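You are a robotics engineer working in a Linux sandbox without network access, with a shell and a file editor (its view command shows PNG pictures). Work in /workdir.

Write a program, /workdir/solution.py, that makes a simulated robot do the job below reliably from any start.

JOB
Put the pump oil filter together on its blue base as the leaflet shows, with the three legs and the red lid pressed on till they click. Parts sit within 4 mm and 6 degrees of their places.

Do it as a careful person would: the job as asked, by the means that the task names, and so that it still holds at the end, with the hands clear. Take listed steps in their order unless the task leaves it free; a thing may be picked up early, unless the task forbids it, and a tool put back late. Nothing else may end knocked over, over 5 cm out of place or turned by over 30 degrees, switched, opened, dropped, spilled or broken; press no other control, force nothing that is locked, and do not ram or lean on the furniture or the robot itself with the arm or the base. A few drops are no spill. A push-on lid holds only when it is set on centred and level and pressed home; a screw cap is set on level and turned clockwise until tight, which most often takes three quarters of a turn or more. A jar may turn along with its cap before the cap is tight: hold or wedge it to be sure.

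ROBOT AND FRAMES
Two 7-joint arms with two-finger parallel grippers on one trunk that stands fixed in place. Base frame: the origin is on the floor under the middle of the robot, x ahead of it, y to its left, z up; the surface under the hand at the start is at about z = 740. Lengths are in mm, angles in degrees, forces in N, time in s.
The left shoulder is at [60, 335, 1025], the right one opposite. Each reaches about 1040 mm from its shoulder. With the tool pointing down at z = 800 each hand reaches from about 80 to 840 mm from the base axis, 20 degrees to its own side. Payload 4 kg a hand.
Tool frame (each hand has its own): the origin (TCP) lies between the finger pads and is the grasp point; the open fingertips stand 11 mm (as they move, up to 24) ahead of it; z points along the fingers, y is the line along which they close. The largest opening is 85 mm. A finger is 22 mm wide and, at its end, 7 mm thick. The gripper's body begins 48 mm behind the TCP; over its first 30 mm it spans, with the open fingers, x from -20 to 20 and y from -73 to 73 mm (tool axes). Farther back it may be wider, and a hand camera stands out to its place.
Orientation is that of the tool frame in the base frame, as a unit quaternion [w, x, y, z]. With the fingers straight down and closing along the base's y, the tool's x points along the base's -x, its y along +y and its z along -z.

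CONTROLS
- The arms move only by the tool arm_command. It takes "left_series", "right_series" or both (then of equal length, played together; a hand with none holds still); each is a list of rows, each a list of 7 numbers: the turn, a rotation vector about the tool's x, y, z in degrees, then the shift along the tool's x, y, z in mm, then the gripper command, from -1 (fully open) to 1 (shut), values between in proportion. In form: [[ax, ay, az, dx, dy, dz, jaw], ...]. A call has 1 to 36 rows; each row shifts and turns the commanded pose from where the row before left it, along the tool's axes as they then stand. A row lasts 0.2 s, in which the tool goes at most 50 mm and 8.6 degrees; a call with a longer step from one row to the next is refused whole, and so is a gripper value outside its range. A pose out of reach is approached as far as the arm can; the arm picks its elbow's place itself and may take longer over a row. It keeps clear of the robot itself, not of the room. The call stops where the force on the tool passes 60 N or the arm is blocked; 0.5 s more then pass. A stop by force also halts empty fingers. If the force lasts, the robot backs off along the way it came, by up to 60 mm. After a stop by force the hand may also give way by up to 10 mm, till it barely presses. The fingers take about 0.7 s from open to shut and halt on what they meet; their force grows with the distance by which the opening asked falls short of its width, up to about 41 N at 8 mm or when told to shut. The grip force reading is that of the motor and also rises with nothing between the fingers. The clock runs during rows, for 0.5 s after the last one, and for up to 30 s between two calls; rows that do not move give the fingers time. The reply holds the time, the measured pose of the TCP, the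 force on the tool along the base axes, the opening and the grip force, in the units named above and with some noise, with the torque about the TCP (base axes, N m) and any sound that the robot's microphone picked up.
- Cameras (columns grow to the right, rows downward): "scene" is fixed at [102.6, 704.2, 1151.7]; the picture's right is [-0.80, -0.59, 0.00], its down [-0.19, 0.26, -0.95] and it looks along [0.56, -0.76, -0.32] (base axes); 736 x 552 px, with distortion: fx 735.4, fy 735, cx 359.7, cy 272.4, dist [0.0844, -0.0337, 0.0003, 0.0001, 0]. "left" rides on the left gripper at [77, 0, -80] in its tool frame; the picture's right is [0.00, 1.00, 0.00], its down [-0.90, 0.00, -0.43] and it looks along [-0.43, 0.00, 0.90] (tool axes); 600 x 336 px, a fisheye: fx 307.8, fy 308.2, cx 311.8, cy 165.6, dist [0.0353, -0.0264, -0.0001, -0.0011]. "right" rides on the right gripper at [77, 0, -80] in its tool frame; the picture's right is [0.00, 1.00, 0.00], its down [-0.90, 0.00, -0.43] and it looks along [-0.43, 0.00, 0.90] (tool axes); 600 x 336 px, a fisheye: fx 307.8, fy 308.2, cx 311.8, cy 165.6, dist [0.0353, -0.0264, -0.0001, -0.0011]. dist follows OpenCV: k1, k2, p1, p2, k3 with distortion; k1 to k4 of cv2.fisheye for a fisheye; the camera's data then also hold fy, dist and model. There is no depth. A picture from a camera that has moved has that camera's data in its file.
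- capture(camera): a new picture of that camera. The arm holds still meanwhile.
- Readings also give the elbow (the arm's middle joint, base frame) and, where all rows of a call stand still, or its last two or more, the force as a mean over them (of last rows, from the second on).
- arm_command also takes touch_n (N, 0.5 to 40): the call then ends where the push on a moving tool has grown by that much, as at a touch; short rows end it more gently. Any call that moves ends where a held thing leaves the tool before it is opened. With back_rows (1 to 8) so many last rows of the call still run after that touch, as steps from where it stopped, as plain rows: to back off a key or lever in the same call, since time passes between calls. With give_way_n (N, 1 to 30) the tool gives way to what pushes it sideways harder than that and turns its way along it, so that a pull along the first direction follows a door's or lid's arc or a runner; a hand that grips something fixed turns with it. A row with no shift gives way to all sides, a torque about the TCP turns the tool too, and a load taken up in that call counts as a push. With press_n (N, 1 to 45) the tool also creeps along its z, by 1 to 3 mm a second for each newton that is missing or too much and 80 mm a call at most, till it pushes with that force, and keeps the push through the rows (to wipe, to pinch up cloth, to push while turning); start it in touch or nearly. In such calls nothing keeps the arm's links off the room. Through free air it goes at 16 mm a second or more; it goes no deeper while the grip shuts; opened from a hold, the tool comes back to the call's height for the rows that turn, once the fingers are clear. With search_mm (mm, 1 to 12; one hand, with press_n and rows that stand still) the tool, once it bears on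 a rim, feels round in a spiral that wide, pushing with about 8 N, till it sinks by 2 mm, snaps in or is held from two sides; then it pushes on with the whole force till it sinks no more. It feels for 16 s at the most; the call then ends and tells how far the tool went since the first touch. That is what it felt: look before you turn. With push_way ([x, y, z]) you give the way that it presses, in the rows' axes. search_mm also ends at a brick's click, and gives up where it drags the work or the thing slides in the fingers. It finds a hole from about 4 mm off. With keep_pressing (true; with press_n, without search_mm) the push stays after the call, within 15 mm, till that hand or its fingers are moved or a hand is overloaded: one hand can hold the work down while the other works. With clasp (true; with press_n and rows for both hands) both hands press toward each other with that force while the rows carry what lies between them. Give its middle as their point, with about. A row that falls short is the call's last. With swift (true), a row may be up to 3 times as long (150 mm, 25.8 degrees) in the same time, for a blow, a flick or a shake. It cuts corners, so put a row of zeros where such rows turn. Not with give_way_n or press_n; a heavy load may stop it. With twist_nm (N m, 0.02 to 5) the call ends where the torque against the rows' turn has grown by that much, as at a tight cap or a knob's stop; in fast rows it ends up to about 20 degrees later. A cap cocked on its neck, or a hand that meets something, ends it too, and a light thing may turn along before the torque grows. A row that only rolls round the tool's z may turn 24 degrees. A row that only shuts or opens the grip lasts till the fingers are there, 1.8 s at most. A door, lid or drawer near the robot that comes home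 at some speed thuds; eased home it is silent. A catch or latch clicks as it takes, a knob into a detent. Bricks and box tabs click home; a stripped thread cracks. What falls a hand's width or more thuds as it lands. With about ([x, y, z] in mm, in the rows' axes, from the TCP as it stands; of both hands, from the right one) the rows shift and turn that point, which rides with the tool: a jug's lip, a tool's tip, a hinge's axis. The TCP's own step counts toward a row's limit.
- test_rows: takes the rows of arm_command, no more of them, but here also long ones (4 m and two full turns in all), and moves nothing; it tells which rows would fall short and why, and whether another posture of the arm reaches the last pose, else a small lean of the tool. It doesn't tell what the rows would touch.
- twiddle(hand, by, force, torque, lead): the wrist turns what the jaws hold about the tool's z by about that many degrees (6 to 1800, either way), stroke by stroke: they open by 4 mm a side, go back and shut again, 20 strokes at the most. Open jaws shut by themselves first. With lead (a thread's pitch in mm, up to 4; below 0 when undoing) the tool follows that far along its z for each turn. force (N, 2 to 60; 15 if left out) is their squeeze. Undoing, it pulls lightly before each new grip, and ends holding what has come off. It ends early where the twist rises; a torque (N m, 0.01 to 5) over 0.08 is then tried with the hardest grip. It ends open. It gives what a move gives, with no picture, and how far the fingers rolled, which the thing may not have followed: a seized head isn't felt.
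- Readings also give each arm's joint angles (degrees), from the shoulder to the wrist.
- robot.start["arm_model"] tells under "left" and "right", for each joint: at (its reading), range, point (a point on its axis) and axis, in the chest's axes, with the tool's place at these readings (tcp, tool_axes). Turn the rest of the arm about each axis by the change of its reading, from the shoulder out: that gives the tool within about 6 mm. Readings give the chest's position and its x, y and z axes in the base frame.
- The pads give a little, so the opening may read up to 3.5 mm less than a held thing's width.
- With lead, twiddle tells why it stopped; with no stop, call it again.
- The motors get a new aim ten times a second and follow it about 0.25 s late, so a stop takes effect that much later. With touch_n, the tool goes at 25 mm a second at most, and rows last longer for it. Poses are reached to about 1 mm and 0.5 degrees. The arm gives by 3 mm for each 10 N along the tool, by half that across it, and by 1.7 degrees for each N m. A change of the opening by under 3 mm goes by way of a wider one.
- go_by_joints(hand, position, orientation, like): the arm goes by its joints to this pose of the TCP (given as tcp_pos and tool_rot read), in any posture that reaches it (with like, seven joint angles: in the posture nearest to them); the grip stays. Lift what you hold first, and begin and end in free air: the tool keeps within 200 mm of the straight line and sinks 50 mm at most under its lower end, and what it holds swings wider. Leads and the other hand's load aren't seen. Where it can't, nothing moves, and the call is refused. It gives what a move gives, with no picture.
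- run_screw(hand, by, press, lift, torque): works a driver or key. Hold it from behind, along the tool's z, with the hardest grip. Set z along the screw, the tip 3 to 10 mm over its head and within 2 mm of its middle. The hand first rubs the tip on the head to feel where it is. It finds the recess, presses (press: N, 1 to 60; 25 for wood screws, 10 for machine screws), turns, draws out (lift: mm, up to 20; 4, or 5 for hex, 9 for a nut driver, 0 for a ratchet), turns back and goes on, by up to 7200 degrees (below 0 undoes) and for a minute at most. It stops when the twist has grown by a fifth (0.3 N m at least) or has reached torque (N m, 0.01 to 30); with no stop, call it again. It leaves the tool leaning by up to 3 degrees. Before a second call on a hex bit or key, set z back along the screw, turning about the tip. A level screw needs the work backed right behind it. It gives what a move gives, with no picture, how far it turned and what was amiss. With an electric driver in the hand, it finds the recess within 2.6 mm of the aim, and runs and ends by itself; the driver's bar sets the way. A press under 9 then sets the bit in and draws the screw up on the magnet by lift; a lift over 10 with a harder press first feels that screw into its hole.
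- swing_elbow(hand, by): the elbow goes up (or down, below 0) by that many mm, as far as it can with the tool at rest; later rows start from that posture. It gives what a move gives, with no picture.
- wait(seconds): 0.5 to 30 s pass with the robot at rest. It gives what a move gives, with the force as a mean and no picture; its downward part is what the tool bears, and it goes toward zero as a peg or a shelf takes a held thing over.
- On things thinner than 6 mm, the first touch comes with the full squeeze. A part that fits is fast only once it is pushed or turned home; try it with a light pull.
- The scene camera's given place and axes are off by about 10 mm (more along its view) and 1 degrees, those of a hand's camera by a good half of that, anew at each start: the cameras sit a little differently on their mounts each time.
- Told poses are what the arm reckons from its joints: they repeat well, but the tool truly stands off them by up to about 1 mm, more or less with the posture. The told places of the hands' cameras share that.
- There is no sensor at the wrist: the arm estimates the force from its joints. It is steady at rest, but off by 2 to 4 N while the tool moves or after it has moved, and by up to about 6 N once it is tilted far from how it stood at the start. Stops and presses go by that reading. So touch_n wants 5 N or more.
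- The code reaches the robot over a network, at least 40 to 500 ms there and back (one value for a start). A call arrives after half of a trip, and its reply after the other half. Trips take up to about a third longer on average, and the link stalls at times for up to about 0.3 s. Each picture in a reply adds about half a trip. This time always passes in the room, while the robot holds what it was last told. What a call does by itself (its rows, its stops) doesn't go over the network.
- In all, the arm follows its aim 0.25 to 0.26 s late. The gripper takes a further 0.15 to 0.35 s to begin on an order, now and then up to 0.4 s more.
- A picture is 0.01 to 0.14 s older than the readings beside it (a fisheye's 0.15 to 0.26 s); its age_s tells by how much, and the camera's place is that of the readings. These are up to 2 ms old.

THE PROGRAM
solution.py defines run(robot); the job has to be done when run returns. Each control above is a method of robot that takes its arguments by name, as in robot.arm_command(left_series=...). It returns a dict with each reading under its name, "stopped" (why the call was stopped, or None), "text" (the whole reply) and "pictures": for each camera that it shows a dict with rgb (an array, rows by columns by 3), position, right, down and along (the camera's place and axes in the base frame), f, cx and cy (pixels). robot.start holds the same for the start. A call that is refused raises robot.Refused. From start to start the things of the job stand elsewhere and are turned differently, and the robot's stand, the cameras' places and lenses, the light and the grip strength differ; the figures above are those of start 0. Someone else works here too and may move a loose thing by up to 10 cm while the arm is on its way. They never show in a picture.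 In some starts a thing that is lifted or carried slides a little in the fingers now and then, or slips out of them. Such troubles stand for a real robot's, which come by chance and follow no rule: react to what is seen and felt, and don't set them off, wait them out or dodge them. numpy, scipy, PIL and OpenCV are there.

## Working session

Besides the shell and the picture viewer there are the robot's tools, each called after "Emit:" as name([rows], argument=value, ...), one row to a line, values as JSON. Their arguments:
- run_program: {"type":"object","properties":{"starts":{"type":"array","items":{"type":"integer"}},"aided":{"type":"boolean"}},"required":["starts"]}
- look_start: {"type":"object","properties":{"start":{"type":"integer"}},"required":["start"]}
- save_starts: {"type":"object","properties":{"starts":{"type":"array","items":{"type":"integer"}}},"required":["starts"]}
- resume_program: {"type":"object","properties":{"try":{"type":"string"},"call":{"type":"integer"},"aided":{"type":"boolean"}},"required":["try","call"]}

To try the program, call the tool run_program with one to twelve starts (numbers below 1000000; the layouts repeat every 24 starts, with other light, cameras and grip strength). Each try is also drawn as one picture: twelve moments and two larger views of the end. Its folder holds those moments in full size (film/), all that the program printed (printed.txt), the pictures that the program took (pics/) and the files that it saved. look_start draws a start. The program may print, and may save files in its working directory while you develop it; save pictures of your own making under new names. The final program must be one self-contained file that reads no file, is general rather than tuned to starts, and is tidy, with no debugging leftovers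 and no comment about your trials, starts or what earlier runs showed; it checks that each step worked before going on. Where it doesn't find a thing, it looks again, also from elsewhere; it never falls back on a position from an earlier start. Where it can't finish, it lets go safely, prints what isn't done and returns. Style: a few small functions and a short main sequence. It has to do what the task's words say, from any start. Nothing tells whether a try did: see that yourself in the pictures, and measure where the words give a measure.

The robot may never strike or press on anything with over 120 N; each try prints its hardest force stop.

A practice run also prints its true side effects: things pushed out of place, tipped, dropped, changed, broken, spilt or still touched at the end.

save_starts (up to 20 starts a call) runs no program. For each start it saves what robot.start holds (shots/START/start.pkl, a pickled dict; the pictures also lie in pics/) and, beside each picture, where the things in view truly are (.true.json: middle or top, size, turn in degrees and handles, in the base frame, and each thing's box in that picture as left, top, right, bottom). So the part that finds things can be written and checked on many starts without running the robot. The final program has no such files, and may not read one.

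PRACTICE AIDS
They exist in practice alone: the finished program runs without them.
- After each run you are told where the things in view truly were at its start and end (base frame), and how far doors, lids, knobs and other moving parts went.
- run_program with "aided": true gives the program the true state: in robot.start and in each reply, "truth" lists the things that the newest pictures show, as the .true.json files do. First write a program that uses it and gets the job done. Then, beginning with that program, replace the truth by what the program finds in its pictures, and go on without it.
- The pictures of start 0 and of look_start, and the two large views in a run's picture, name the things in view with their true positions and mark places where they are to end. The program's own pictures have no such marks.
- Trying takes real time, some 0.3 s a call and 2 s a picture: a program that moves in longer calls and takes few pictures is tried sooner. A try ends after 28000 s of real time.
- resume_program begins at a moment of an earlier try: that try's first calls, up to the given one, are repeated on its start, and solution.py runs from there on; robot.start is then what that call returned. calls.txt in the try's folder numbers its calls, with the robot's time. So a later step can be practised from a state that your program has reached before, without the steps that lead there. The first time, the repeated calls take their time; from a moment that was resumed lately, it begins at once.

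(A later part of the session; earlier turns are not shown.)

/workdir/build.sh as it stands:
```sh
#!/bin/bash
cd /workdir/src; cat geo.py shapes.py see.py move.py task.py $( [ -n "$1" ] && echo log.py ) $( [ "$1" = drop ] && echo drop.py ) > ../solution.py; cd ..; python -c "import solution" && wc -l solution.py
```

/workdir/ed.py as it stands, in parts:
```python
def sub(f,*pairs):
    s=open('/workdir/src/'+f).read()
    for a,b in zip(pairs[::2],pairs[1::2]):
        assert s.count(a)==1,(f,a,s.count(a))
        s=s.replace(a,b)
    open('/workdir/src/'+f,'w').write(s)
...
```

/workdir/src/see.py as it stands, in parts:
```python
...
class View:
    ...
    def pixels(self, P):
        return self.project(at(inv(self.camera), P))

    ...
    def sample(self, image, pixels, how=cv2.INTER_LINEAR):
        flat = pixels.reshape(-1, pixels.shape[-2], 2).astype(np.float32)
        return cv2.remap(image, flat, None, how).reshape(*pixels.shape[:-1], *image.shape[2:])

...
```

```bash
cd /workdir && cat src/task.py
```

```text
# ---------------------------------------------------------------- planning a grasp

# Ways to hold a part: its width there, the fingertips' height over its foot, the extra opening, a cost.
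HOLDS = dict(beaker=[(55, 52, 22, 0)], leg=[(16, 64, 12, 0), (16, 72, 12, 1), (16, 80, 12, 2)], cup=[(54, 58, 22, 0)],
             strainer=[(44, 3, 22, 0)], cartridge=[(44, 38, 22, 0)], spreader=[(44, 3, 22, 0)], lid=[(60, 2, 22, 0)],
             bracket=[(27, 1.5, 20, 0)], funnel=[(56, 40, 22, 0), (10, 1, 24, 0)])
Grasp = namedtuple('Grasp', 'tool width opening cost')
Place = namedtuple('Place', 'pose lean')
HOPELESS = 120


def grasps(name):
    """All the ways to hold a part, each with the tool's pose in the part's frame."""
    sites = [np.eye(4)] if name in ROUND else [spin(a) @ pose((52, 0, 0), (0, 0, b)) for a in PIN_ANGLES for b in (0, 180)]
    steepest = 136 if name in TILTS else 32
    for (width, height, room, cost), site, pitch in product(HOLDS[name], sites, range(-steepest, steepest + 1, 8)):
        slant = abs(np.sin(np.radians(pitch)))
        if (height > 1) == (abs(pitch) < 100) or name != 'funnel':
            for deeper in (0, 6) if slant > 0.6 else (0,):
                tool = site @ hand((0, 0, height + 11 * slant), 0, pitch) @ up(deeper - fingertip(width))
                yield Grasp(tool, width, width + room, cost + 2 * (pitch < 0) + 6 * slant ** 2 * (deeper == 0))


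def easiest(arm, name, place, tool, gap, relief, since=None):
    """Cost and pose of the part for the best way to have it at a place with the tool so placed on it."""
    T = place.pose
    if name in ROUND and tilt_of(T) % 170 > 10:
        T = pose(T[:3, 3], (0, 0, np.degrees(np.arctan2(T[1, 2], T[0, 2])))) @ tip_over(tilt_of(T))
    turned = T @ (SPINS if name in ROUND else SPINS[:1])
    turned = turned[(turned @ tool)[:, 2, 2] < -np.cos(np.radians(place.lean))]
    if not len(turned):
        return np.inf, T
    poses = turned @ tool
    cost = arm.strain(up(25) @ poses) + relief.crowding(poses, gap) + 6 * (1 - poses[:, 2, 2] ** 2) + 60 * poses[:, 2, 1] ** 2
    if since is not None:
        cost += abs(wrap(heading_of(poses) - heading_of(since))) / 60
    return cost.min(), turned[cost.argmin()]


def stopovers(part, relief, socket):
    """Places at which a part can be put down on its way, to be taken up anew."""
    free = [relief.free_spot(np.array(p)) for p in (part.pose[:2, 3], (520, 250), (520, 0), (520, -250))]
    tilts = (80,) if part.name == 'funnel' else TILTS.get(part.name, (0,))[:2]
    rests = [spin(a) @ resting(part.name, tilt) for tilt in tilts
             for a in range(0, 1 if part.name in ROUND and tilt == 0 else 360, 60)]
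    places = [Place(spot @ rest, 54) for spot in free for rest in rests]
    return [Place(socket, 34)] * (part.name == 'funnel') + places


SPINS = np.array([spin(a) for a in range(0, 360, 15)])


# ---------------------------------------------------------------- the job

class Part:
    """A piece of the kit. It belongs at a place on its host, is let go so far over that, and may need pressing."""

    def __init__(self, name, host=None, place=(0, 0, 0), drop=0, force=0):
        self.name, self.host, self.offset, self.drop, self.force = name, host, pose(place), drop, force
        self.pose, self.seated, self.pressed, self.tries = None, False, False, 0

    @property
    def seat(self):
        return self.host.pose @ self.offset

    @property
    def done(self):
        return self.seated and (self.pressed or not self.force)

    @property
    def stands(self):
        return tilt_of(self.pose) < 4

    def is_at(self, T, shift=3.5, turn=5):
        off = inv(T) @ self.pose
        return norm(off[:3, 3]) < shift and (tilt_of(off) if self.name in ROUND else norm(turn_of(off))) < turn


def leaflet(base):
    """The parts in the order in which the leaflet puts them on the base."""
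    bracket = Part('bracket', base, (0, 0, 117))
    cup = Part('cup', bracket, (0, 0, -14))
    lid = Part('lid', cup, (0, 0, 77), force=35)
    return [Part('beaker', base, (0, 0, 11)), *[Part('leg', base, (*pin, 11), force=25) for pin in PINS], bracket, cup,
            Part('strainer', cup, (0, 0, 4), drop=81), Part('cartridge', cup, (0, 0, 14), drop=37),
            Part('spreader', cup, (0, 0, 66), drop=19), lid, Part('funnel', lid, (0, 0, 9))]


SURE, LIKELY, FAIR = 0.62, 0.5, 0.4
SURVEYS = (((470, 220, 10), (600, 200, 25), (740, 200, 25)),
           ((440, 400, 10), (720, 380, 25), (700, 30, 25), (450, 30, 10)))


class Bench:
    """What is known of the things on the table, and the looks that keep it up to date."""

    def __init__(self, robot):
        self.arms = Arm(robot, 'left'), Arm(robot, 'right')
        self.base, self.rack = Part('base'), Part('rack')
        self.parts, self.clutter = leaflet(self.base), np.zeros(GRID.shape[:2])

    def things(self, *but):
        return [(p.name, p.pose) for p in (self.base, self.rack, *self.parts) if p.pose is not None and p not in but]

    def around(self, part):
        return [(name, T) for name, T in self.things(part) if norm(T[:2, 3] - part.pose[:2, 3]) < 160]

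    def relief(self, *but):
        return Relief(self.things(*but), self.clutter)

    def make_way(self, arm):
        for other in self.arms:
            if other is not arm:
                other.park()

    def overview(self, arm, stations):
        self.make_way(arm)
        arm.jaw = -1.0
        return [arm.look_from(hand((x, y * arm.sign, 1040), 0, pitch), arm.aloft()) for x, y, pitch in stations]

    def calibrate(self, arm):
        """Find how the camera really sits on the hand from looks at the base; returns an overview."""
        for stations in SURVEYS * 2:
            overview = self.overview(arm, stations)
            fit, base = max(map(sight_base, overview), key=lambda f: f[0])
            if fit > LIKELY:
                turns = (0, 25, 340), (-90, 0, 290), (0, 10, 280), (90, 0, 290)
                close = [arm.look_from(arm.facing(middle('base', base), *turn)) for turn in turns]
                if fit_mount(overview + close):
                    return overview
        raise Mishap('the base was not found')

    def survey(self, views=()):
        """Find everything anew, and look from elsewhere for what doesn't show."""
        views, missing = list(views), [self.base, self.rack, *self.parts]
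        for stations in [()] * bool(views) + list(SURVEYS):
            views += [view for arm in self.arms if stations for view in self.overview(arm, stations)]
            missing = [part for part in missing if not self.find(part, views)]
            if not missing:
                break
        if not self.clutter.any():
            self.clutter = clutter_of(views, self.things())

    def find(self, part, views):
        if part.seated or part is self.base and part.pose is not None:
            return part.seated or self.follow_base(views)
        others = self.things(part)
        if part.name == 'leg' and part.pose is None and self.rack.pose is not None:
            part.pose = self.rack.pose @ pose((*RACK_PINS[self.parts.index(part) - 1], 12))
        fit, T = (0, None) if part.pose is None else recheck(part.name, part.pose, views, others)
        if fit < SURE:
            anew = detect(part.name, views, others, self.clutter)
            fit, T = anew if anew[0] > fit + 0.2 * (fit > LIKELY) else (fit, T)
        part.pose = T if fit > LIKELY and not claimed(part.name, T, others) else None
        return part.pose is not None

    def follow_base(self, views, held=None):
        """Bring the base's pose up to date, and with it all that is seated."""
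        mark = next((p for p in self.parts if p.seated and p.name == 'bracket'), self.base)
        others = [(p.name, p.pose) for p in self.parts if p.seated and p is not mark or p is held]
        fit, T = recheck(mark.name, mark.pose, views, others)
        if fit < LIKELY:
            mark, (fit, T) = self.base, detect('base', views, others)
        if fit > LIKELY:
            shift = T @ inv(mark.pose)
            for part in [self.base, *[p for p in self.parts if p.seated]]:
                part.pose = shift @ part.pose
        return fit > LIKELY

    def confirm(self, part, view):
        """Measure a part that should be under the hand; a lying leg, which shows only from above, is taken on trust."""
        before = part.pose
        if part.name == 'leg' and not part.stands:
            return
        fit, part.pose = recheck(part.name, before, [view], self.around(part))
        if fit < FAIR or not part.is_at(before, 6, 10):
            raise Mishap(f'the {part.name} is not where it was')

    def look_closer(self, part):
        """Measure a part that is not upright from near by, where its two ends can be told apart."""
        spot, views = pose(middle(part.name, part.pose)), []
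        arm = self.arms[int(spot[1, 3] < 0)]
        self.make_way(arm)
        arm.jaw = -1.0
        roll = (np.degrees(np.arctan2(*part.pose[1::-1, 2])) - arm.bearing(spot)) % 180 - 90
        for along in (-90, 0, 90):
            arm.travel(arm.facing(spot[:3, 3], roll, 0, 170) @ pose((0, along, 0)), self.relief())
            views.append(arm.look())
        ends = part.pose, spot @ spin(180) @ inv(spot) @ part.pose, up(-spot[2, 3]) @ spot @ resting(part.name, 0)
        fit, part.pose = likeliest([settle(part.name, T, views, self.around(part)) for T in ends])
        if fit < FAIR:
            raise Mishap(f'the {part.name} is not where it was')
        if part.name == 'leg' and not part.stands:
            part.pose = align_leg(part.pose, views)

    def inspect(self, arm, part):
        """Look from two sides whether the part sits in its place."""
        first = arm.look()
        views = [first, arm.look_from(pose(90 * arm.pose[:3, 1] * np.sign(arm.sign * arm.pose[1, 1]) + (0, 0, 60)) @ arm.pose)]
        self.follow_base(views)
        part.pose, others = part.seat, self.around_seat(part)
        fits = [refine(part.name, up(z) @ part.seat, views, (2, 2, 3, 0.5, 0.5, 1), others) for z in (0, 4, 8, 14)]
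        fit, part.pose = best_of(part.name, fits, views, others, 0.03)
        seen = fit > FAIR and part.pose[2, 3] > part.seat[2, 3] - 4
        part.seated = seen and part.is_at(part.seat, 3.5 if part.pressed or not part.force else 7)
        part.pose = part.pose if seen else None

    def around_seat(self, part):
        return [(p.name, p.pose) for p in (self.base, *self.parts) if p is self.base or p.seated and p is not part]

    def in_the_way(self, part):
        """A loose part that rests on this one, overhangs it or takes up its seat."""
        for other in self.parts:
            if other is not part and not other.seated and other.pose is not None and other.tries < 3:
                relief = Relief([(other.name, other.pose)])
                above = middle(other.name, other.pose)[2] > middle(part.name, part.pose)[2]
                for T in [part.seat] + [part.pose] * int(above):
                    body = BODIES[part.name][at(T, BODIES[part.name])[:, 2] > TABLE - 1]
                    if relief.overlap(T[None], body)[2 if other.name == 'funnel' else 0, 0] > 3:
                        return other


def plan(bench, part, goal):
    """Arm, grasp, the part's pose as grasped, and place for the first carry on the cheapest way to the goal.

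    With no goal, the part is only to be set aside."""
    here, there = bench.relief(), bench.relief(part)
    options = list(product(bench.arms, grasps(part.name)))
    whim = np.random.default_rng(part.tries).uniform(0, min(2 * part.tries - 2, 8), len(options))

    def costs(place):
        return np.array([easiest(arm, part.name, place, g.tool, g.width + 12, there)[0] + g.cost / 2 for arm, g in options])

    picks = [easiest(arm, part.name, Place(part.pose, 54), g.tool, g.opening, here) for arm, g in options]
    first = np.array([cost + g.cost / 2 for (cost, T), (arm, g) in zip(picks, options)]) + whim
    places, table = [goal] * bool(goal), [costs(goal)] if goal else []
    rest = np.zeros(len(places))
    if not goal or (first + table[0]).min() > 30:
        places += stopovers(part, there, bench.rack.pose @ pose((*SOCKET, 12.7)))
        table = np.array(table + [costs(place) for place in places[len(table):]])
        hops = (table[:, None] + table).min(2) + 20
        rest = np.array([1000.0 * (p is not goal) if goal else 20.0 * (tilt_of(p.pose) > 10) for p in places])
        for _ in range(2):
            rest = np.minimum(rest, (hops + rest).min(1))
    total = first + table + rest[:, None]
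    place, option = np.unravel_index(total.argmin(), total.shape)
    if (first + table)[place, option] > HOPELESS:
        raise Mishap(f'there is no way to take the {part.name}')
    return *options[option], picks[option][1], places[place]


def take(bench, arm, part, grasp):
    """Close the hand on the part, after seeing from above and from between the fingers that it is there."""
    bench.make_way(arm)
    arm.jaw = max(1 - 2 * grasp.opening / 85, -1)
    arm.travel(up(60) @ part.pose @ grasp.tool, bench.relief())
    bench.confirm(part, arm.look())
    goal = part.pose @ grasp.tool
    arm.move(arm.reachable(up(45) @ goal))
    if arm.move(up(20) @ goal, goal, step=5, touch_n=8):
        raise Mishap(f'the hand met something on its way to the {part.name}')
    bench.confirm(part, arm.look())
    if not part.is_at(arm.pose @ inv(grasp.tool), 1.2, 3):
        arm.move(part.pose @ grasp.tool, step=2, touch_n=8)
    arm.grip(0)
    if abs(arm.gap - grasp.width) > 5:
        raise Mishap(f'the fingers missed the {part.name}')
    held = inv(arm.pose) @ part.pose
    arm.held, arm.width, arm.clicked = pose((0, -(held @ grasp.tool)[1, 3], 0)) @ held, arm.gap, False


def watch(arm, part):
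    """See how the part now sits in the fingers; a leg only mirrors them, so its slide is left to the touch."""
    view = arm.look()
    if arm.gap < arm.width - 5:
        raise Mishap(f'the {part.name} slipped out')
    part.pose = view.tool @ arm.held
    if part.name != 'leg':
        part.pose = in_fingers(part.name, part.pose, view)[1]
        arm.held = inv(view.tool) @ part.pose
    return view


def bring(bench, arm, part, where):
    """Carry the part to just over the place that where() gives, checking both by eye; returns the aim.

    There is no aim if the base has gone."""
    for turn in range(6):
        relief = bench.relief(part)
        aim = easiest(arm, part.name, where(), inv(arm.held), arm.gap + 12, relief, arm.pose)[1]
        off = at(arm.pose @ arm.held, BODIES[part.name][::20]) - at(aim, BODIES[part.name][::20])
        if turn and abs(off[:, :2]).max() < 2.5:
            break
        arm.travel(aim @ inv(arm.held), relief, at(arm.held, BODIES[part.name][::7]))
        view = watch(arm, part)
        if norm(aim[:2, 3] - bench.base.pose[:2, 3]) < 70:
            if not bench.follow_base([view], part):
                return None
            if part.host is not bench.base and part.host.seated:
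                part.host.pose = refine(part.host.name, part.host.pose, [view], (0.2, 0.2, 0.01, 0.01, 0.01, 0.01), bench.around(part.host))
    return aim


def lower(arm, part, aim, touch, feel):
    """Lower the part to the aim, or with touch till it bears; tells whether it got there."""
    def short():
        return (arm.pose @ arm.held - aim)[2, 3]

    goal, on_table = aim @ inv(arm.held), at(aim, BODIES[part.name])[:, 2].min() < TABLE + 1
    arm.move(up(short() - 3) @ goal, step=5)
    arm.move(up(-20 * touch) @ goal, step=3, touch_n=8)
    for last in (False, True):
        if short() > 2.5 and not arm.clicked:
            watch(arm, part)
        if arm.clicked or short() < (33 if on_table else 6 if part.force else 3):
            return True
        if last or not (feel or part.name == 'leg'):
            return False
        arm.send([[0] * 6] * 3, press_n=part.force or 10, search_mm=4, push_way=[float(c) for c in -arm.pose[2, :3]])


def put(bench, arm, part, where, touch=True):
    """Get the held part to the place that where() gives; tells whether that worked."""
    for attempt in range(3):
        aim = bring(bench, arm, part, where)
        if aim is None:
            break
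        if lower(arm, part, aim, touch, attempt > 0):
            part.pose = aim
            return True
    return False


def shift(bench, part, to_seat):
    """Carry a part once: to its seat, or else to a place on the way there or out of the way."""
    def seat():
        return Place(up(part.drop) @ part.seat, 34)

    part.tries += 1
    if not part.stands and not part.seated:
        bench.look_closer(part)
    goal = seat() if to_seat else None
    arm, grasp, part.pose, place = plan(bench, part, goal)
    start, home = Place(part.pose, 54), place is goal
    try:
        take(bench, arm, part, grasp)
        if not (part.seated or put(bench, arm, part, seat if home else lambda: place, not (home and part.drop))):
            put(bench, arm, part, lambda: start)
            raise Mishap(f'the {part.name} did not go into its place')
        if home and part.force:
            if not arm.clicked:
                arm.move(up(-20) @ arm.pose, step=2, touch_n=part.force)
            part.pressed = arm.clicked or part.seated
    finally:
        arm.grip(max(grasp.width + 12, arm.gap))
        arm.rise(70)
        if home and norm((arm.pose @ inv(grasp.tool) - part.seat)[:2, 3]) < 40:
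            bench.inspect(arm, part)


def assemble(bench, part):
    """Get one part seated, through whatever goes amiss on the way."""
    for _ in range(12):
        try:
            if any(p.pose is None for p in (part, bench.base, bench.rack)):
                raise Mishap(f'the {part.name} has to be looked for')
            other = None if part.seated else bench.in_the_way(part)
            shift(bench, other or part, other is None)
        except Mishap as mishap:
            print(mishap)
            bench.survey()
        if part.done:
            return True
    return False


def run(robot):
    bench = Bench(robot)
    try:
        bench.survey([view for arm in bench.arms for view in bench.calibrate(arm)])
        all(assemble(bench, part) for part in bench.parts)
    except Mishap as mishap:
        print(mishap)
    bench.make_way(None)
    undone = [part.name for part in bench.parts if not part.done]
    print('Not done: ' + ', '.join(undone) if undone else 'The filter is put together.')
```

```bash
cd /workdir && cat lost.py t18.py mkbench.py dev.py ed.py e.py src/log.py src/drop.py L F R t17.py; ls
```

```text
from dev import *
C=pickle.load(open('tmp/lost.pkl','rb'))
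def mk(c,S): 
    V=[View(s['pic'],s['tool'],s['gap'],c['mounts'][s['hand']],s['wood']) for s in S]
    for v,s in zip(V,S): v.hand=s['hand'];v.n=s['n']
    return V
def views(c):
    F=mk(c,c['first']);V=mk(c,c['shots'][:6])
    for v in V: v.before=min(F,key=lambda f:norm(f.tool-v.tool))
    cl=clutter_of(F,c['shots'][0]['things'])
    return V,cl
def err(n,T,t):
    if T is None: return 'None'
    P=at(T,BODIES[n]);return f"{norm((P.min(0)+P.max(0))/2-t['centre']):4.0f} t{tilt_of(T):3.0f}"
if __name__=='__main__':
  for i in map(int,sys.argv[1:]):
    c=C[i];V,cl=views(c);n=c['name'];o=c['others']
    moved=[(m,T) for m,T in o if m not in('base','rack')]
    N=[v.news().without(moved) for v in V]
    t0=time.time();b=detect(n,N,o,cl);t1=time.time()
    a=detect(n,V,o,cl) if 'OLD' in __import__('os').environ else (0,None)
    print(i,c['d'][5:],n,c['t']['tilt'],f'old {a[0]:.2f}',err(n,a[1],c['t']),f'| new {b[0]:.2f}',err(n,b[1],c['t']),f'{t1-t0:.0f}s',flush=True)
from lost import *
ims=[]
for i in map(int,sys.argv[1:]):
    c=C[i];V,cl=views(c);moved=[(m,T) for m,T in c['others'] if m not in('base','rack')]
    V=sorted(V,key=lambda v:-v.shows(np.array([c['t']['centre']]))[0]+norm(v.camera[:3,3]-c['t']['centre'])/1000)[:3]
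    for v in V:
        w=v.news().without(moved);im=(v.picture['rgb']*(0.3+0.7*w.fresh*w.open)[...,None]).astype(np.uint8);ims.append(im)
sheet(ims,'tmp/a.png',3)
from dev import *
import os
cases=[]
for d in sorted(sum([glob.glob(f'runs/{r}_start*') for r in sys.argv[2:]],[])):
    D=pickle.load(open(d+'/dev.pkl','rb'));S=D['shots']
    groups=[];last=-9
    for s in S:
        if 'overview' in s['tag'] and s['n']>int(sys.argv[1]):
            if s['n']-last>7: groups.append([])
            groups[-1].append(s);last=s['n']
    first=[s for s in S if 'overview' in s['tag'] and s['n']<=int(sys.argv[1])]
    seen=set()
    for g in groups:
        tr={}
        for s in g:
            for t in s['truth']:
                if t['name'] in NAMES: tr[(NAMES[t['name']],*np.round(np.array(t['centre'])/6))]=t
        things=g[0]['things']
        def cen(n,T):
            P=at(T,BODIES[n]);return (P.min(0)+P.max(0))/2
        ok=[(n,T) for n,T in things if n in('rack','base') or any(k[0]==n and norm(cen(n,T)-t['centre'])<(25 if n in('bracket','funnel') else 7) for k,t in tr.items()) or not any(k[0]==n for k in tr)]
        for k,t in tr.items():
            n=k[0]
            if n!='base' and not any(m==n and norm(cen(n,T)-t['centre'])<(25 if n in('bracket','funnel') else 7) for m,T in ok) and k not in seen:
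                seen.add(k);cases.append(dict(d=d,n=g[0]['n'],name=n,t=t,others=ok,shots=g,first=first,mounts=D['mounts']))
                print(len(cases)-1,d[5:],g[0]['n'],len(g),n,t['centre'],t['tilt'])
pickle.dump(cases,open('tmp/lost.pkl','wb'))
import pickle,glob,json,time,sys
exec(''.join(open(f'/workdir/src/{n}.py').read() for n in ('geo','shapes','see','move','task')))
from sheet import sheet
np.set_printoptions(precision=2,suppress=True,linewidth=200)
NAMES={'filter base':'base','catch beaker':'beaker','cup bracket':'bracket','filter cup':'cup','brass strainer':'strainer','paper cartridge':'cartridge','spreader disc':'spreader','filter lid':'lid','oil funnel':'funnel','stand leg':'leg'}
NOM=pose((77,0,-80))@tip_over(-25.45)@spin(90)
def tpose(t):
    n=NAMES[t['name']];T=pose((*t['centre'][:2],t['foot_top_z'][0]),(0,0,t['yaw'] if n in('base','bracket') else 0))
    return T@pose((0,{'base':-14.5,'bracket':-17.9}.get(n,0),0))
def truth(tr): return [(NAMES[t['name']],tpose(t),t['tilt']) for t in tr or [] if t['name'] in NAMES]
def load_old(d,M,keep=lambda t:True):
    S=pickle.load(open(d+'/shots.pkl','rb'));V=[];W={}
    for s in S:
        if s['pic']['rgb'].shape[0]!=336 or not(s['tag']=='over' or keep(s['tag'])): continue
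        h=s['hand'];T=camera_pose(s['pic'])@inv(NOM);T[:3,3]=s['last'][h+'_tcp_pos']
        v=View(s['pic'],T,s['last'][h+'_finger_gap'],M[h],W.get(h));W[h]=v.wood;v.tag=s['tag'];v.hand=h;v.truth=truth(s['truth']);V.append(v)
    return V
def load(d,keep=lambda s:True):
    D=pickle.load(open(d+'/dev.pkl','rb'));V=[]
    for s in D['shots']:
        if keep(s):
            v=View(s['pic'],s['tool'],s['gap'],D['mounts'][s['hand']],s['wood']);v.n=s['n'];v.tag=s['tag'];v.hand=s['hand'];v.things=s['things'];v.truth=truth(s['truth']);v.raw=s['truth'];V.append(v)
    return V
def draw(v,things,scale=2,mask=False,occl=True):
    im=cv2.resize(v.picture['rgb'],None,fx=scale,fy=scale,interpolation=cv2.INTER_CUBIC)
    for i,(n,T) in enumerate(things):
        px,_=v.trace(T,*v.outline(n,T,things[:i]+things[i+1:] if occl else ()))
        for p,o in zip(px,v.sample(v.open,px[None])[0] if len(px) else []):
            if o>.5: cv2.circle(im,tuple(np.round(((p+.5)*scale-.5)*16).astype(int)),12,(255,0,255),-1,cv2.LINE_AA,4)
    if mask:
        c,_=cv2.findContours(cv2.resize(v.open,None,fx=scale,fy=scale).round().astype(np.uint8),cv2.RETR_LIST,cv2.CHAIN_APPROX_NONE);cv2.drawContours(im,c,-1,(0,255,255),1)
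    return im
def score(n,T,V,o=()): return match(n,T[None],V,o)[0]
class Fake:
    def __init__(s): s.start=pickle.load(open('/workdir/shots/0/start.pkl','rb'))
def sub(f,*pairs):
    s=open('/workdir/src/'+f).read()
    for a,b in zip(pairs[::2],pairs[1::2]):
        assert s.count(a)==1,(f,a,s.count(a))
        s=s.replace(a,b)
    open('/workdir/src/'+f,'w').write(s)
def between(f,a,b,new):
    s=open('/workdir/src/'+f).read();i=s.index(a);j=s.index(b,i+1) if b else len(s)
    open('/workdir/src/'+f,'w').write(s[:i]+new+s[j:])
from ed import *
sub('geo.py','from functools import cache','from copy import copy\nfrom functools import cache')
sub('see.py',
'''        self.open = self.unhidden()

''','''        self.open, self.fresh, self.before = self.unhidden(), np.ones((height, width), np.float32), None

''',
'''    def sample(self, image''','''    def without(self, things):
        """This view with the things blanked out."""
        view, mask = copy(self), np.ones_like(self.open)
        for name, T in things:
            x, y = np.round(self.pixels(at(T, BODIES[name]))).astype(int).T
            mask[np.clip(y, 0, mask.shape[0] - 1), np.clip(x, 0, mask.shape[1] - 1)] = 0
        view.open = self.open * cv2.erode(cv2.morphologyEx(mask, cv2.MORPH_OPEN, np.ones((9, 9))), np.ones((3, 3)))
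        return view

    def news(self):
        """This view with only those colours and edges left that the first picture from this place didn't have."""
        view, pixels = copy(self), np.indices(self.open.shape)[::-1].transpose(1, 2, 0)
        slope = (pixels - (self.picture['cx'], self.picture['cy'])) / self.picture['f']
        angle = norm(slope, axis=2, keepdims=True)
        P = at(self.camera, 400 * np.dstack([slope * np.sinc(angle / np.pi), np.cos(angle)]))
        old = self.sample(self.before.colour, pixels + self.before.pixels(P) - self.pixels(P))
        change = norm(cv2.GaussianBlur(self.colour - old, (0, 0), 1) / np.float32([0.12, 0.04, 0.07]), axis=2)
        view.fresh = cv2.dilate(np.clip(2 * change - 1, 0, 1), np.ones((5, 5)))
        view.tensor = self.tensor * view.fresh[..., None] ** 2
        view.blurred = 0, view.tensor
        return view

    def sample(self, image''',
'''        colour = self.sample(self.colour, self.pixels(P))
        foreign = 1 - np.exp(-((colour[..., 1:] / (0.05, 0.11)) ** 2).sum(-1) ** 2)
''','''        colour, fresh = (self.sample(image, self.pixels(P)) for image in (self.colour, self.fresh))
        foreign = fresh * (1 - np.exp(-((colour[..., 1:] / (0.05, 0.11)) ** 2).sum(-1) ** 2))
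''',
'norm(middle(name, O) - middle(name, T)) < 12','norm((middle(name, O) - middle(name, T))[:2]) < 12')


# ======== development wrapper (not part of the final program)
import pickle, time, traceback
np.set_printoptions(precision=1, suppress=True, linewidth=220)
NAMES={'filter base':'base','catch beaker':'beaker','cup bracket':'bracket','filter cup':'cup','brass strainer':'strainer','paper cartridge':'cartridge','spreader disc':'spreader','filter lid':'lid','oil funnel':'funnel','stand leg':'leg'}
LOG=[];SHOTS=[];TRUTH=[];CLOCK=[0,0];BENCH=[]
def log(*a): LOG.append(f'{CLOCK[1]:3d} {CLOCK[0]:6.1f} '+' '.join(map(str,a)))
def tru(name,T):
    if T is None: return 'None'
    lo,hi=at(T,BODIES[name]).min(0),at(T,BODIES[name]).max(0);c=(lo+hi)/2
    if name in('base','bracket'): c=at(T,(0,14.5 if name=='base' else 17.9,5))
    s=f'{name}@{T[:3,3]} t{tilt_of(T):.1f}'
    m=[t for t in TRUTH if NAMES.get(t['name'])==name]
    if m:
        t=min(m,key=lambda t:norm(np.array(t['centre'][:2])-c[:2]))
        s+=f" ERR{np.r_[c[:2]-t['centre'][:2],lo[2]-t['foot_top_z'][0]]} t{t['tilt']}"
    return s
def hook(owner,name,after):
    f=owner[name] if isinstance(owner,dict) else getattr(owner,name)
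    def g(*a,**k):
        r=f(*a,**k)
        try: after(r,*a,**k)
        except Exception: log('LOGERR',traceback.format_exc())
        return r
    owner.__setitem__(name,g) if isinstance(owner,dict) else setattr(owner,name,g)
class Spy:
    def __init__(s,r): s.r=r;s.start=r.start;s.Refused=r.Refused
    def __getattr__(s,n):
        def f(**k):
            r=getattr(s.r,n)(**k);CLOCK[0]=r.get('clock',CLOCK[0]);CLOCK[1]+=1
            if n=='capture': TRUTH[:]=r.get('truth') or []
            elif n=='swing_elbow': log('  swing',r[k['hand']+'_elbow'],np.round(r[k['hand']+'_joint angles']).astype(int))
            else:
                h='left' if 'left_series' in k else 'right';import sys
                st=str(r['stopped']);st='touch' if 'as much as was' in st else st[:70]
                who=[x.name for x in traceback.extract_stack()[-6:-1] if x.name not in('g','send','move','f')][-2:]
                log(' ',h[0],'.'.join(who),len(k[h+'_series']),{a:b for a,b in k.items() if 'series' not in a} or '',np.array(r[h+'_tcp_pos']),'F',np.array(r[h+'_ft_force']),'gap',r[h+'_finger_gap'],'q',np.round(r[h+'_joint angles']).astype(int),'' if st=='None' else 'STOP '+st,r.get('heard') or '')
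            return r
        return f
def shot(v,arm):
    b=BENCH[0]
    SHOTS.append(dict(n=CLOCK[1],hand=arm.side,pic=v.picture,tool=v.tool,gap=v.gap,wood=v.wood,truth=list(TRUTH),tag=[x.name for x in traceback.extract_stack()[-7:-2] if x.name!='g'][-2:],things=[(n,T.copy()) for n,T in b.things()]))
G=globals()
hook(Arm,'look',shot)
hook(Bench,'__init__',lambda r,b,robot:BENCH.append(b))
hook(G,'fit_mount',lambda r,v:log('MOUNT',r,v[0].mount[:3,3],np.round(turn_of(inv(pose((77,0,-80))@tip_over(-25.45)@spin(90))@v[0].mount),2).tolist()))
hook(G,'detect',lambda r,n,v,o=(),c=0:len(v)>1 and log('detect',f'{r[0]:.2f}',tru(n,r[1])))
hook(G,'recheck',lambda r,n,T,v,o=():traceback.extract_stack()[-3].name!='settle' and log('recheck',f'{r[0]:.2f}',tru(n,r[1]),'moved',r[1][:3,3]-T[:3,3]))
hook(G,'in_fingers',lambda r,n,T,v:log('in_fingers',f'{r[0]:.2f}',tru(n,r[1]),'moved',r[1][:3,3]-T[:3,3]))
hook(G,'plan',lambda r,b,p,g:log('== PLAN',p.name,r[0].side,'grasp',r[1].tool[:3,3],f'lean {180-tilt_of(r[2]@r[1].tool):.0f} head {heading_of(r[2]@r[1].tool):.0f}','seat' if r[3] is g else f'to {r[3].pose[:3,3]} t{tilt_of(r[3].pose):.0f}'))
hook(G,'lower',lambda r,a,p,aim,t,f:log('lower',r,'off',(a.pose@a.held)[:3,3]-aim[:3,3],tru(p.name,aim)))
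hook(Bench,'inspect',lambda r,b,a,p:log('INSPECT',r,p.seated,p.pressed,tru(p.name,p.pose),'off',p.pose is not None and p.pose[:3,3]-p.seat[:3,3]))
hook(Bench,'look_closer',lambda r,b,p:log('CLOSER',tru(p.name,p.pose)))
hook(G,'settle',lambda r,n,T,v,o=():'look_closer' in [x.name for x in traceback.extract_stack()] and log('settle',f'{r[0]:.2f}',tru(n,r[1])))
real_run=run
def print(*a):
    import builtins;log('!!',*a);builtins.print(f'{CLOCK[1]}:',*a)
def run(robot):
    t=time.process_time()
    try: real_run(Spy(robot))
    finally:
        log('cpu',time.process_time()-t)
        open('log.txt','w').write('\n'.join(LOG)+'\n')
        pickle.dump(dict(shots=SHOTS,mounts={a.side:a.mount for a in BENCH[0].arms} if BENCH else {}),open('dev.pkl','wb'))

# ---- deliberate drops, to practise the recovery
DROPS=[];NOW=[None];RNG=[]
_bring=bring
def bring(bench,arm,part,where):
    if not RNG:
        RNG.append(np.random.default_rng(int(abs(arm.robot.start['left_tcp_pos'][0]*1000+arm.robot.start['right_tcp_pos'][1]*10))+SEED))
        DROPS.extend([1+RNG[0].integers(3),RNG[0].choice(PICK)])
    k=bench.parts.index(part)
    NOW[0]=k if k in DROPS else None
    if k in DROPS: DROPS.remove(k)
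    return _bring(bench,arm,part,where)
_send=Arm.send
def send(self,rows,**o):
    if NOW[0] is None or len(rows)<10: return _send(self,rows,**o)
    NOW[0]=None;k=min(int(len(rows)*RNG[0].uniform(.2,.85)),len(rows)-5);j=1-2*(self.gap+8)/85
    R=[[*map(float,r),self.jaw if i<k-2 else float(j)] for i,r in enumerate(rows[:k+2])]
    for f in range(0,len(R),36): self.reply=self.robot.arm_command(**{self.side+'_series':R[f:f+36]})
    log('!! DROP row',k,'of',len(rows),self.pose[:3,3])
    _send(self,[[0]*6]*3);return True
Arm.send=send
SEED=0;PICK=[0,4,4,5,5,7,9,10]
#!/bin/bash
# L run from to [all]
if [ -z "$4" ]; then awk -v a=$2 -v b=$3 '$1>=a && $1<=b' runs/$1/log.txt | grep -v "^ *[0-9]* *[0-9.]*   [lrs]" | grep -v "recheck.*ERR\[[ -]*[01]\.[0-9 ] [ -]*[01]\..*moved \[[ -]*0\.[0-9 ] [ -]*0\."; else awk -v a=$2 -v b=$3 '$1>=a && $1<=b' runs/$1/log.txt| grep -v "recheck.*ERR\[[ -]*[01]\.[0-9 ] [ -]*[01]\..*moved \[[ -]*0\.[0-9 ] [ -]*0\."; fi | sed -E 's/^ *([0-9]+) +[0-9.]+ +/\1 /; s/ +/ /g' | cut -c1-170
#!/bin/bash
# L without the routine rechecks of other parts
./L $1 $2 $3 $5 | grep -E "$4|!!|PLAN|lower|INSPECT|^[0-9]+ [lr] " | cut -c1-${W:-135}
#!/bin/bash
# summary of a batch
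for d in runs/$1_start*; do echo "$d: $(grep -h '!!' $d/log.txt | sed -E 's/^ *([0-9]+) +[0-9.]+ !! /\1 /' | tr '\n' ';' | cut -c1-300)"; done
from dev import *
def pick(d,ns,scale=1,over=False):
    V=load('runs/'+d,lambda s:s['n'] in ns)
    return [draw(v,[x for x in v.things if over and x[0] in over],scale) for v in V],[f'{d[4:]} {v.n}' for v in V]
if __name__=='__main__':
    I=[];Lb=[]
    for a in sys.argv[2:]:
        d,ns,*o=a.split(':');i,l=pick(d,[int(n) for n in ns.split(',')],1,o);I+=i;Lb+=l
    sheet(I,'tmp/a.png',int(sys.argv[1]),labels=Lb)
F
L
R
build.sh
dev.py
e.py
ed.py
exp_common.py
lost.py
m1.py
m2.py
mkbench.py
pics
runs
sheet.py
shots
slips.py
solution.py
src
start0
t1.py
t10.py
t11.py
t12.py
t13.py
t14.py
t15.py
t16.py
t17.py
t18.py
t2.py
t3.py
t4.py
t5.py
t6.py
t6b.py
t7.py
t8.py
t9.py
tmp
vis0.py
```

```bash
cd /workdir && cat > e.py <<'EOF'
from ed import *
sub('see.py',
'''        old = self.sample(self.before.colour, pixels + self.before.pixels(P) - self.pixels(P))
        change = norm(cv2.GaussianBlur(self.colour - old, (0, 0), 1) / np.float32([0.12, 0.04, 0.07]), axis=2)
''','''        old = self.sample(self.before.colour, pixels + self.before.pixels(P) - self.pixels(P))
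        now = self.colour - np.median(self.colour - old, (0, 1))
        change = now - np.clip(now, cv2.erode(old, np.ones((2, 2))), cv2.dilate(old, np.ones((2, 2))))
        change = norm(cv2.GaussianBlur(change, (0, 0), 1) / np.float32([0.12, 0.03, 0.05]), axis=2)
''')
EOF
python e.py && ./build.sh && OMP_NUM_THREADS=1 python t18.py 23 25 33 37 39
```

```text
1122 solution.py
```

View /workdir/tmp/a.png

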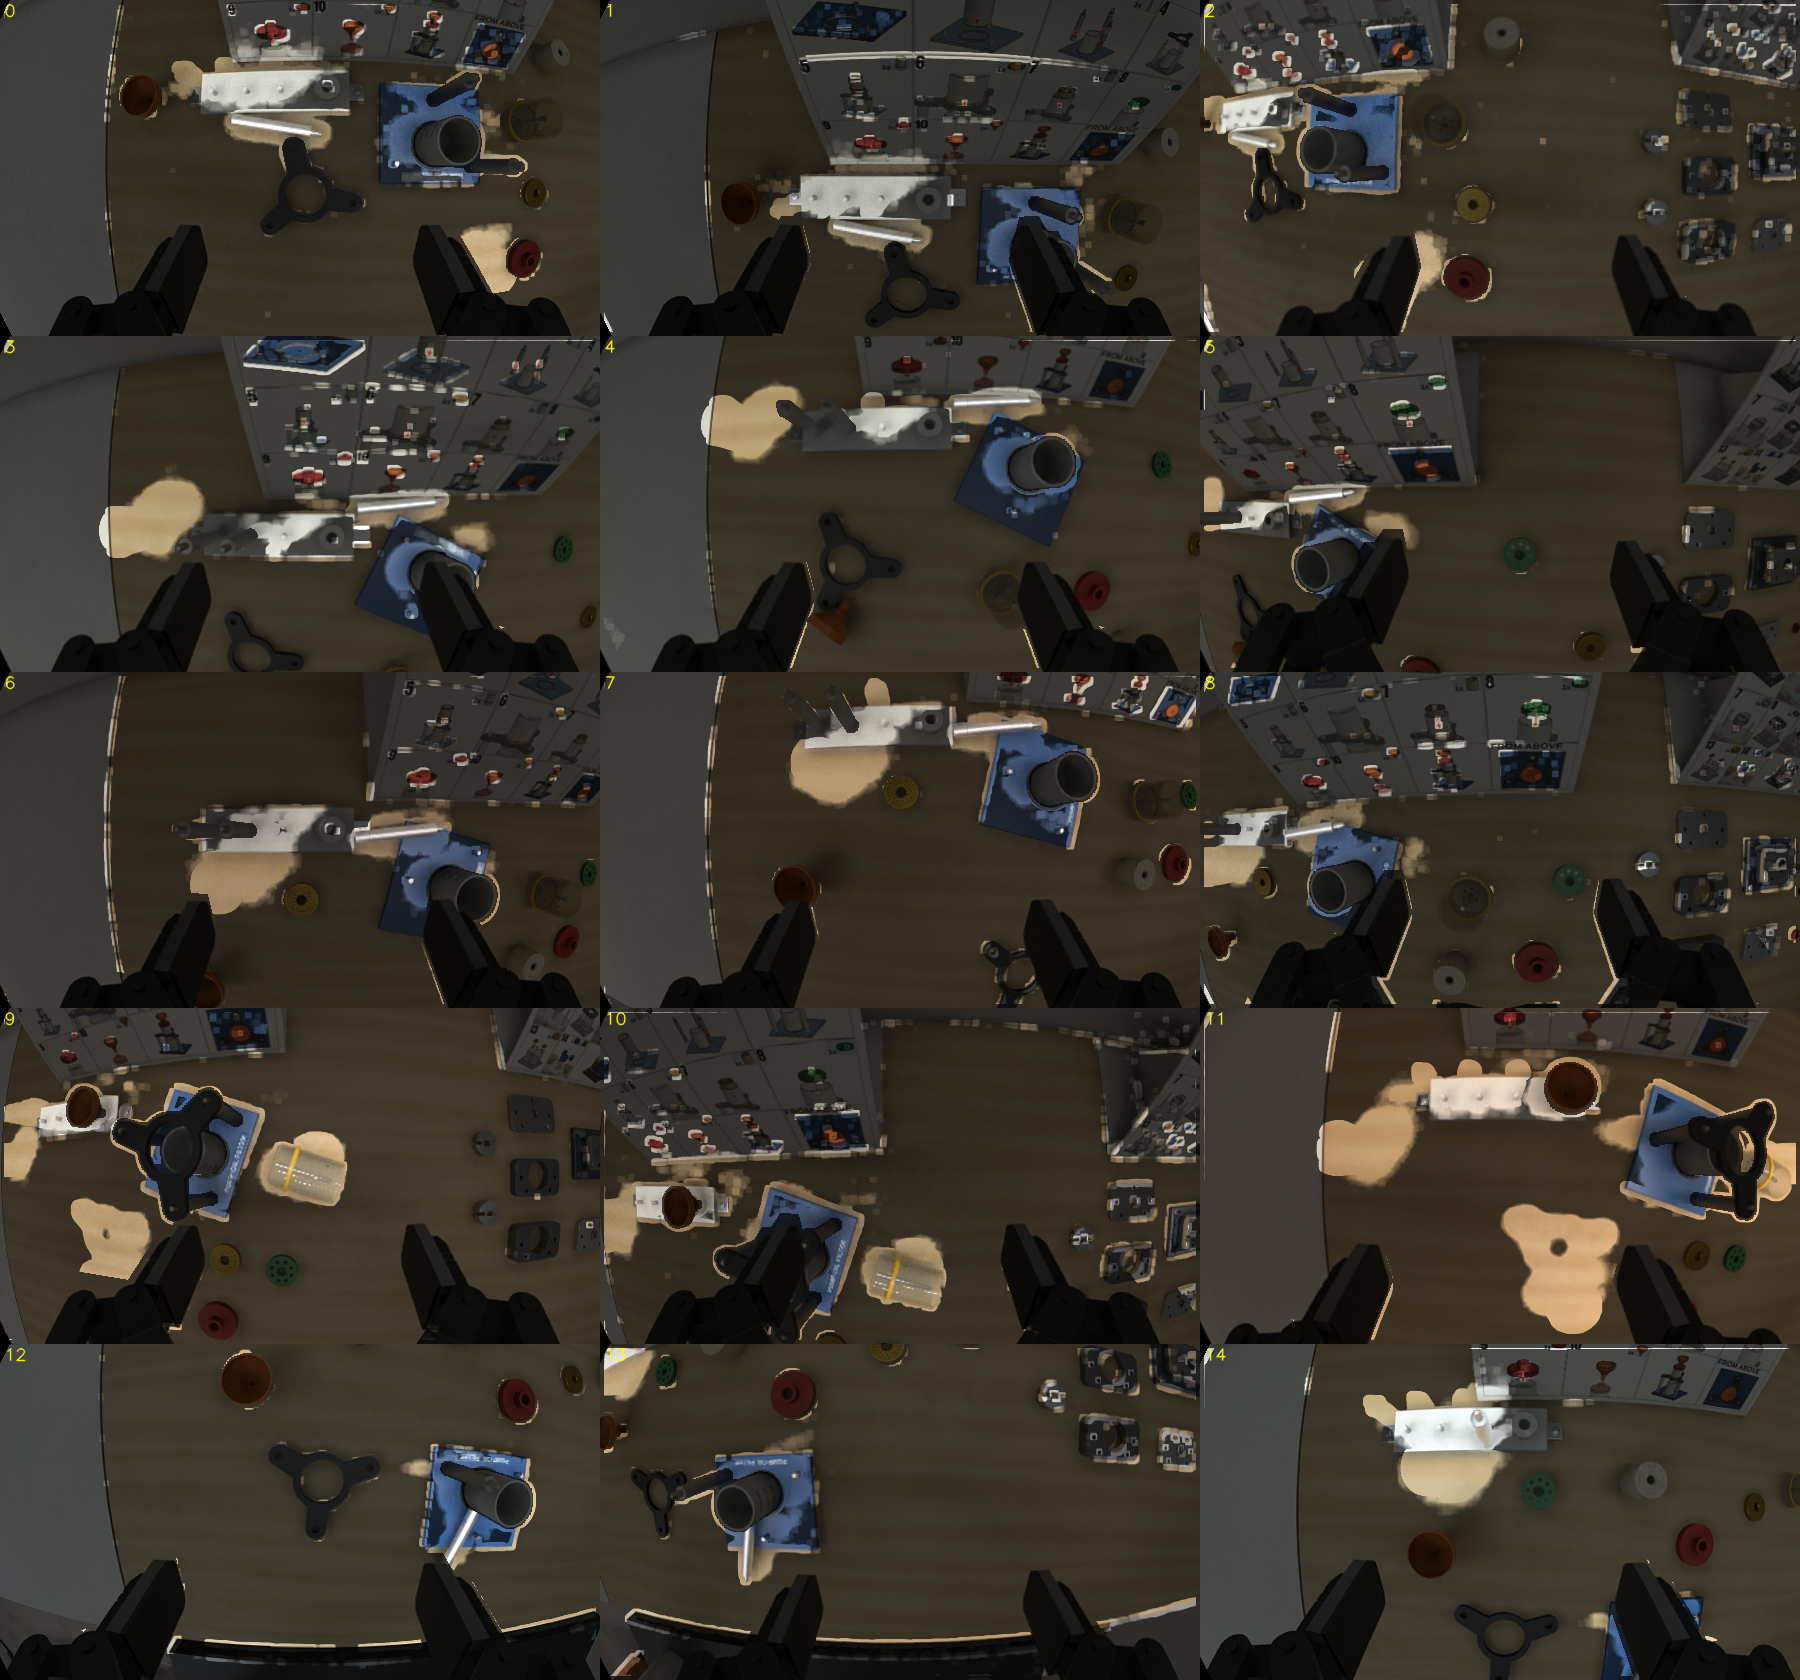

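```bash
cd /workdir && export OMP_NUM_THREADS=1; (OLD=1 python lost.py $(seq 0 2 45) > tmp/l0.txt 2>&1 &) ; OLD=1 timeout 560 python lost.py $(seq 1 2 45) > tmp/l1.txt 2>&1; sleep 10; cat tmp/l0.txt tmp/l1.txt | sort -n
```

```text
0 014_start11 cup 0 old 0.82    1 t  0 | new 0.82    1 t  0 1s
1 014_start12 beaker 0 old 0.79    1 t  0 | new 0.78    1 t  0 0s
2 014_start12 leg 90 old 0.69    2 t 90 | new 0.71    2 t 90 4s
3 014_start13 cartridge 0 old 0.82    1 t  0 | new 0.79    1 t  0 0s
4 014_start13 cartridge 0 old 0.77    0 t  0 | new 0.82    0 t  0 0s
5 014_start16 bracket 0 old 0.88    1 t  0 | new 0.87    1 t  0 1s
6 014_start17 leg 97 old 0.67    2 t 96 | new 0.67    2 t 96 3s
7 014_start17 leg 91 old 0.68    3 t 90 | new 0.67    3 t 90 3s
8 014_start18 spreader 0 old 0.85    1 t  0 | new 0.86    1 t  0 1s
9 014_start5 beaker 0 old 0.92    1 t  0 | new 0.92    1 t  0 2s
10 014_start5 bracket 0 old 0.88   28 t  0 | new 0.20  249 t  0 1s
11 014_start5 cup 0 old 0.80    0 t  0 | new 0.80    0 t  0 1s
12 014_start6 cup 0 old 0.81    1 t  0 | new 0.85    1 t  0 2s
13 014_start7 cup 0 old 0.82    0 t  0 | new 0.82    0 t  0 2s
14 014_start7 funnel 0 old 0.87    1 t  0 | new 0.87    1 t  0 1s
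15 015_start0 funnel 63 old 0.55   15 t 63 | new 0.63   14 t 63 4s
16 015_start12 cartridge 0 old 0.77    0 t  0 | new 0.77    0 t  0 1s
17 015_start17 beaker 90 old 0.69    1 t 90 | new 0.71    1 t 90 2s
18 015_start17 cartridge 0 old 0.78    1 t  0 | new 0.79    1 t  0 0s
19 015_start2 cup 0 old 0.78    0 t  0 | new 0.80    0 t  0 1s
20 015_start20 bracket 0 old 0.83    3 t  0 | new 0.88    3 t  0 2s
21 015_start21 lid 0 old 0.77    1 t  0 | new 0.82    1 t  0 1s
22 016_start11 beaker 0 old 0.82    1 t  0 | new 0.82    1 t  0 0s
23 016_start11 leg 90 old 0.65    5 t 90 | new 0.65    5 t 90 3s
24 016_start11 bracket 0 old 0.87   13 t  0 | new 0.87   13 t  0 1s
25 016_start14 leg 90 old 0.67    2 t 90 | new 0.68    2 t 90 3s
26 016_start4 leg 90 old 0.63    1 t 90 | new 0.63    1 t 90 3s
27 016_start4 leg 90 old 0.63    5 t 90 | new 0.63    5 t 90 2s
28 016_start4 leg 95 old 0.66    4 t 97 | new 0.73   15 t 90 4s
29 016_start4 leg 90 old 0.72    3 t 90 | new 0.72    3 t 90 2s
30 016_start4 strainer 0 old 0.77    1 t  0 | new 0.77    1 t  0 1s
31 016_start4 cartridge 0 old 0.79    1 t  0 | new 0.79    1 t  0 1s
32 016_start5 bracket 0 old 0.88   27 t  0 | new 0.15   27 t  0 1s
33 016_start5 leg 82 old 0.62   10 t 90 | new 0.62   10 t 90 4s
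34 016_start5 leg 97 old 0.48  419 t 90 | new 0.52    5 t 90 3s
35 016_start6 beaker 43 old 0.79    1 t137 | new 0.79    1 t137 4s
36 016_start6 leg 0 old 0.78    1 t  0 | new 0.78    1 t  0 2s
37 016_start6 cup 93 old 0.48  335 t180 | new 0.67    3 t 93 6s
38 016_start7 leg 0 old 0.43  340 t 90 | new 0.77    2 t  0 5s
39 016_start7 leg 95 old 0.43  670 t 90 | new 0.80   21 t 82 4s
40 016_start8 bracket 0 old 0.81   28 t  0 | new 0.15   28 t  0 1s
41 016_start8 leg 90 old 0.66    3 t 90 | new 0.66    3 t 90 2s
42 016_start8 bracket 153 old 0.82   28 t 27 | new 0.83   28 t 27 4s
43 016_start9 beaker 90 old 0.81    1 t 90 | new 0.81    1 t 90 1s
44 016_start9 funnel 62 old 0.64   12 t 63 | new 0.64   12 t 63 3s
45 016_start9 leg 0 old 0.83    0 t  0 | new 0.88    0 t  0 3s
```

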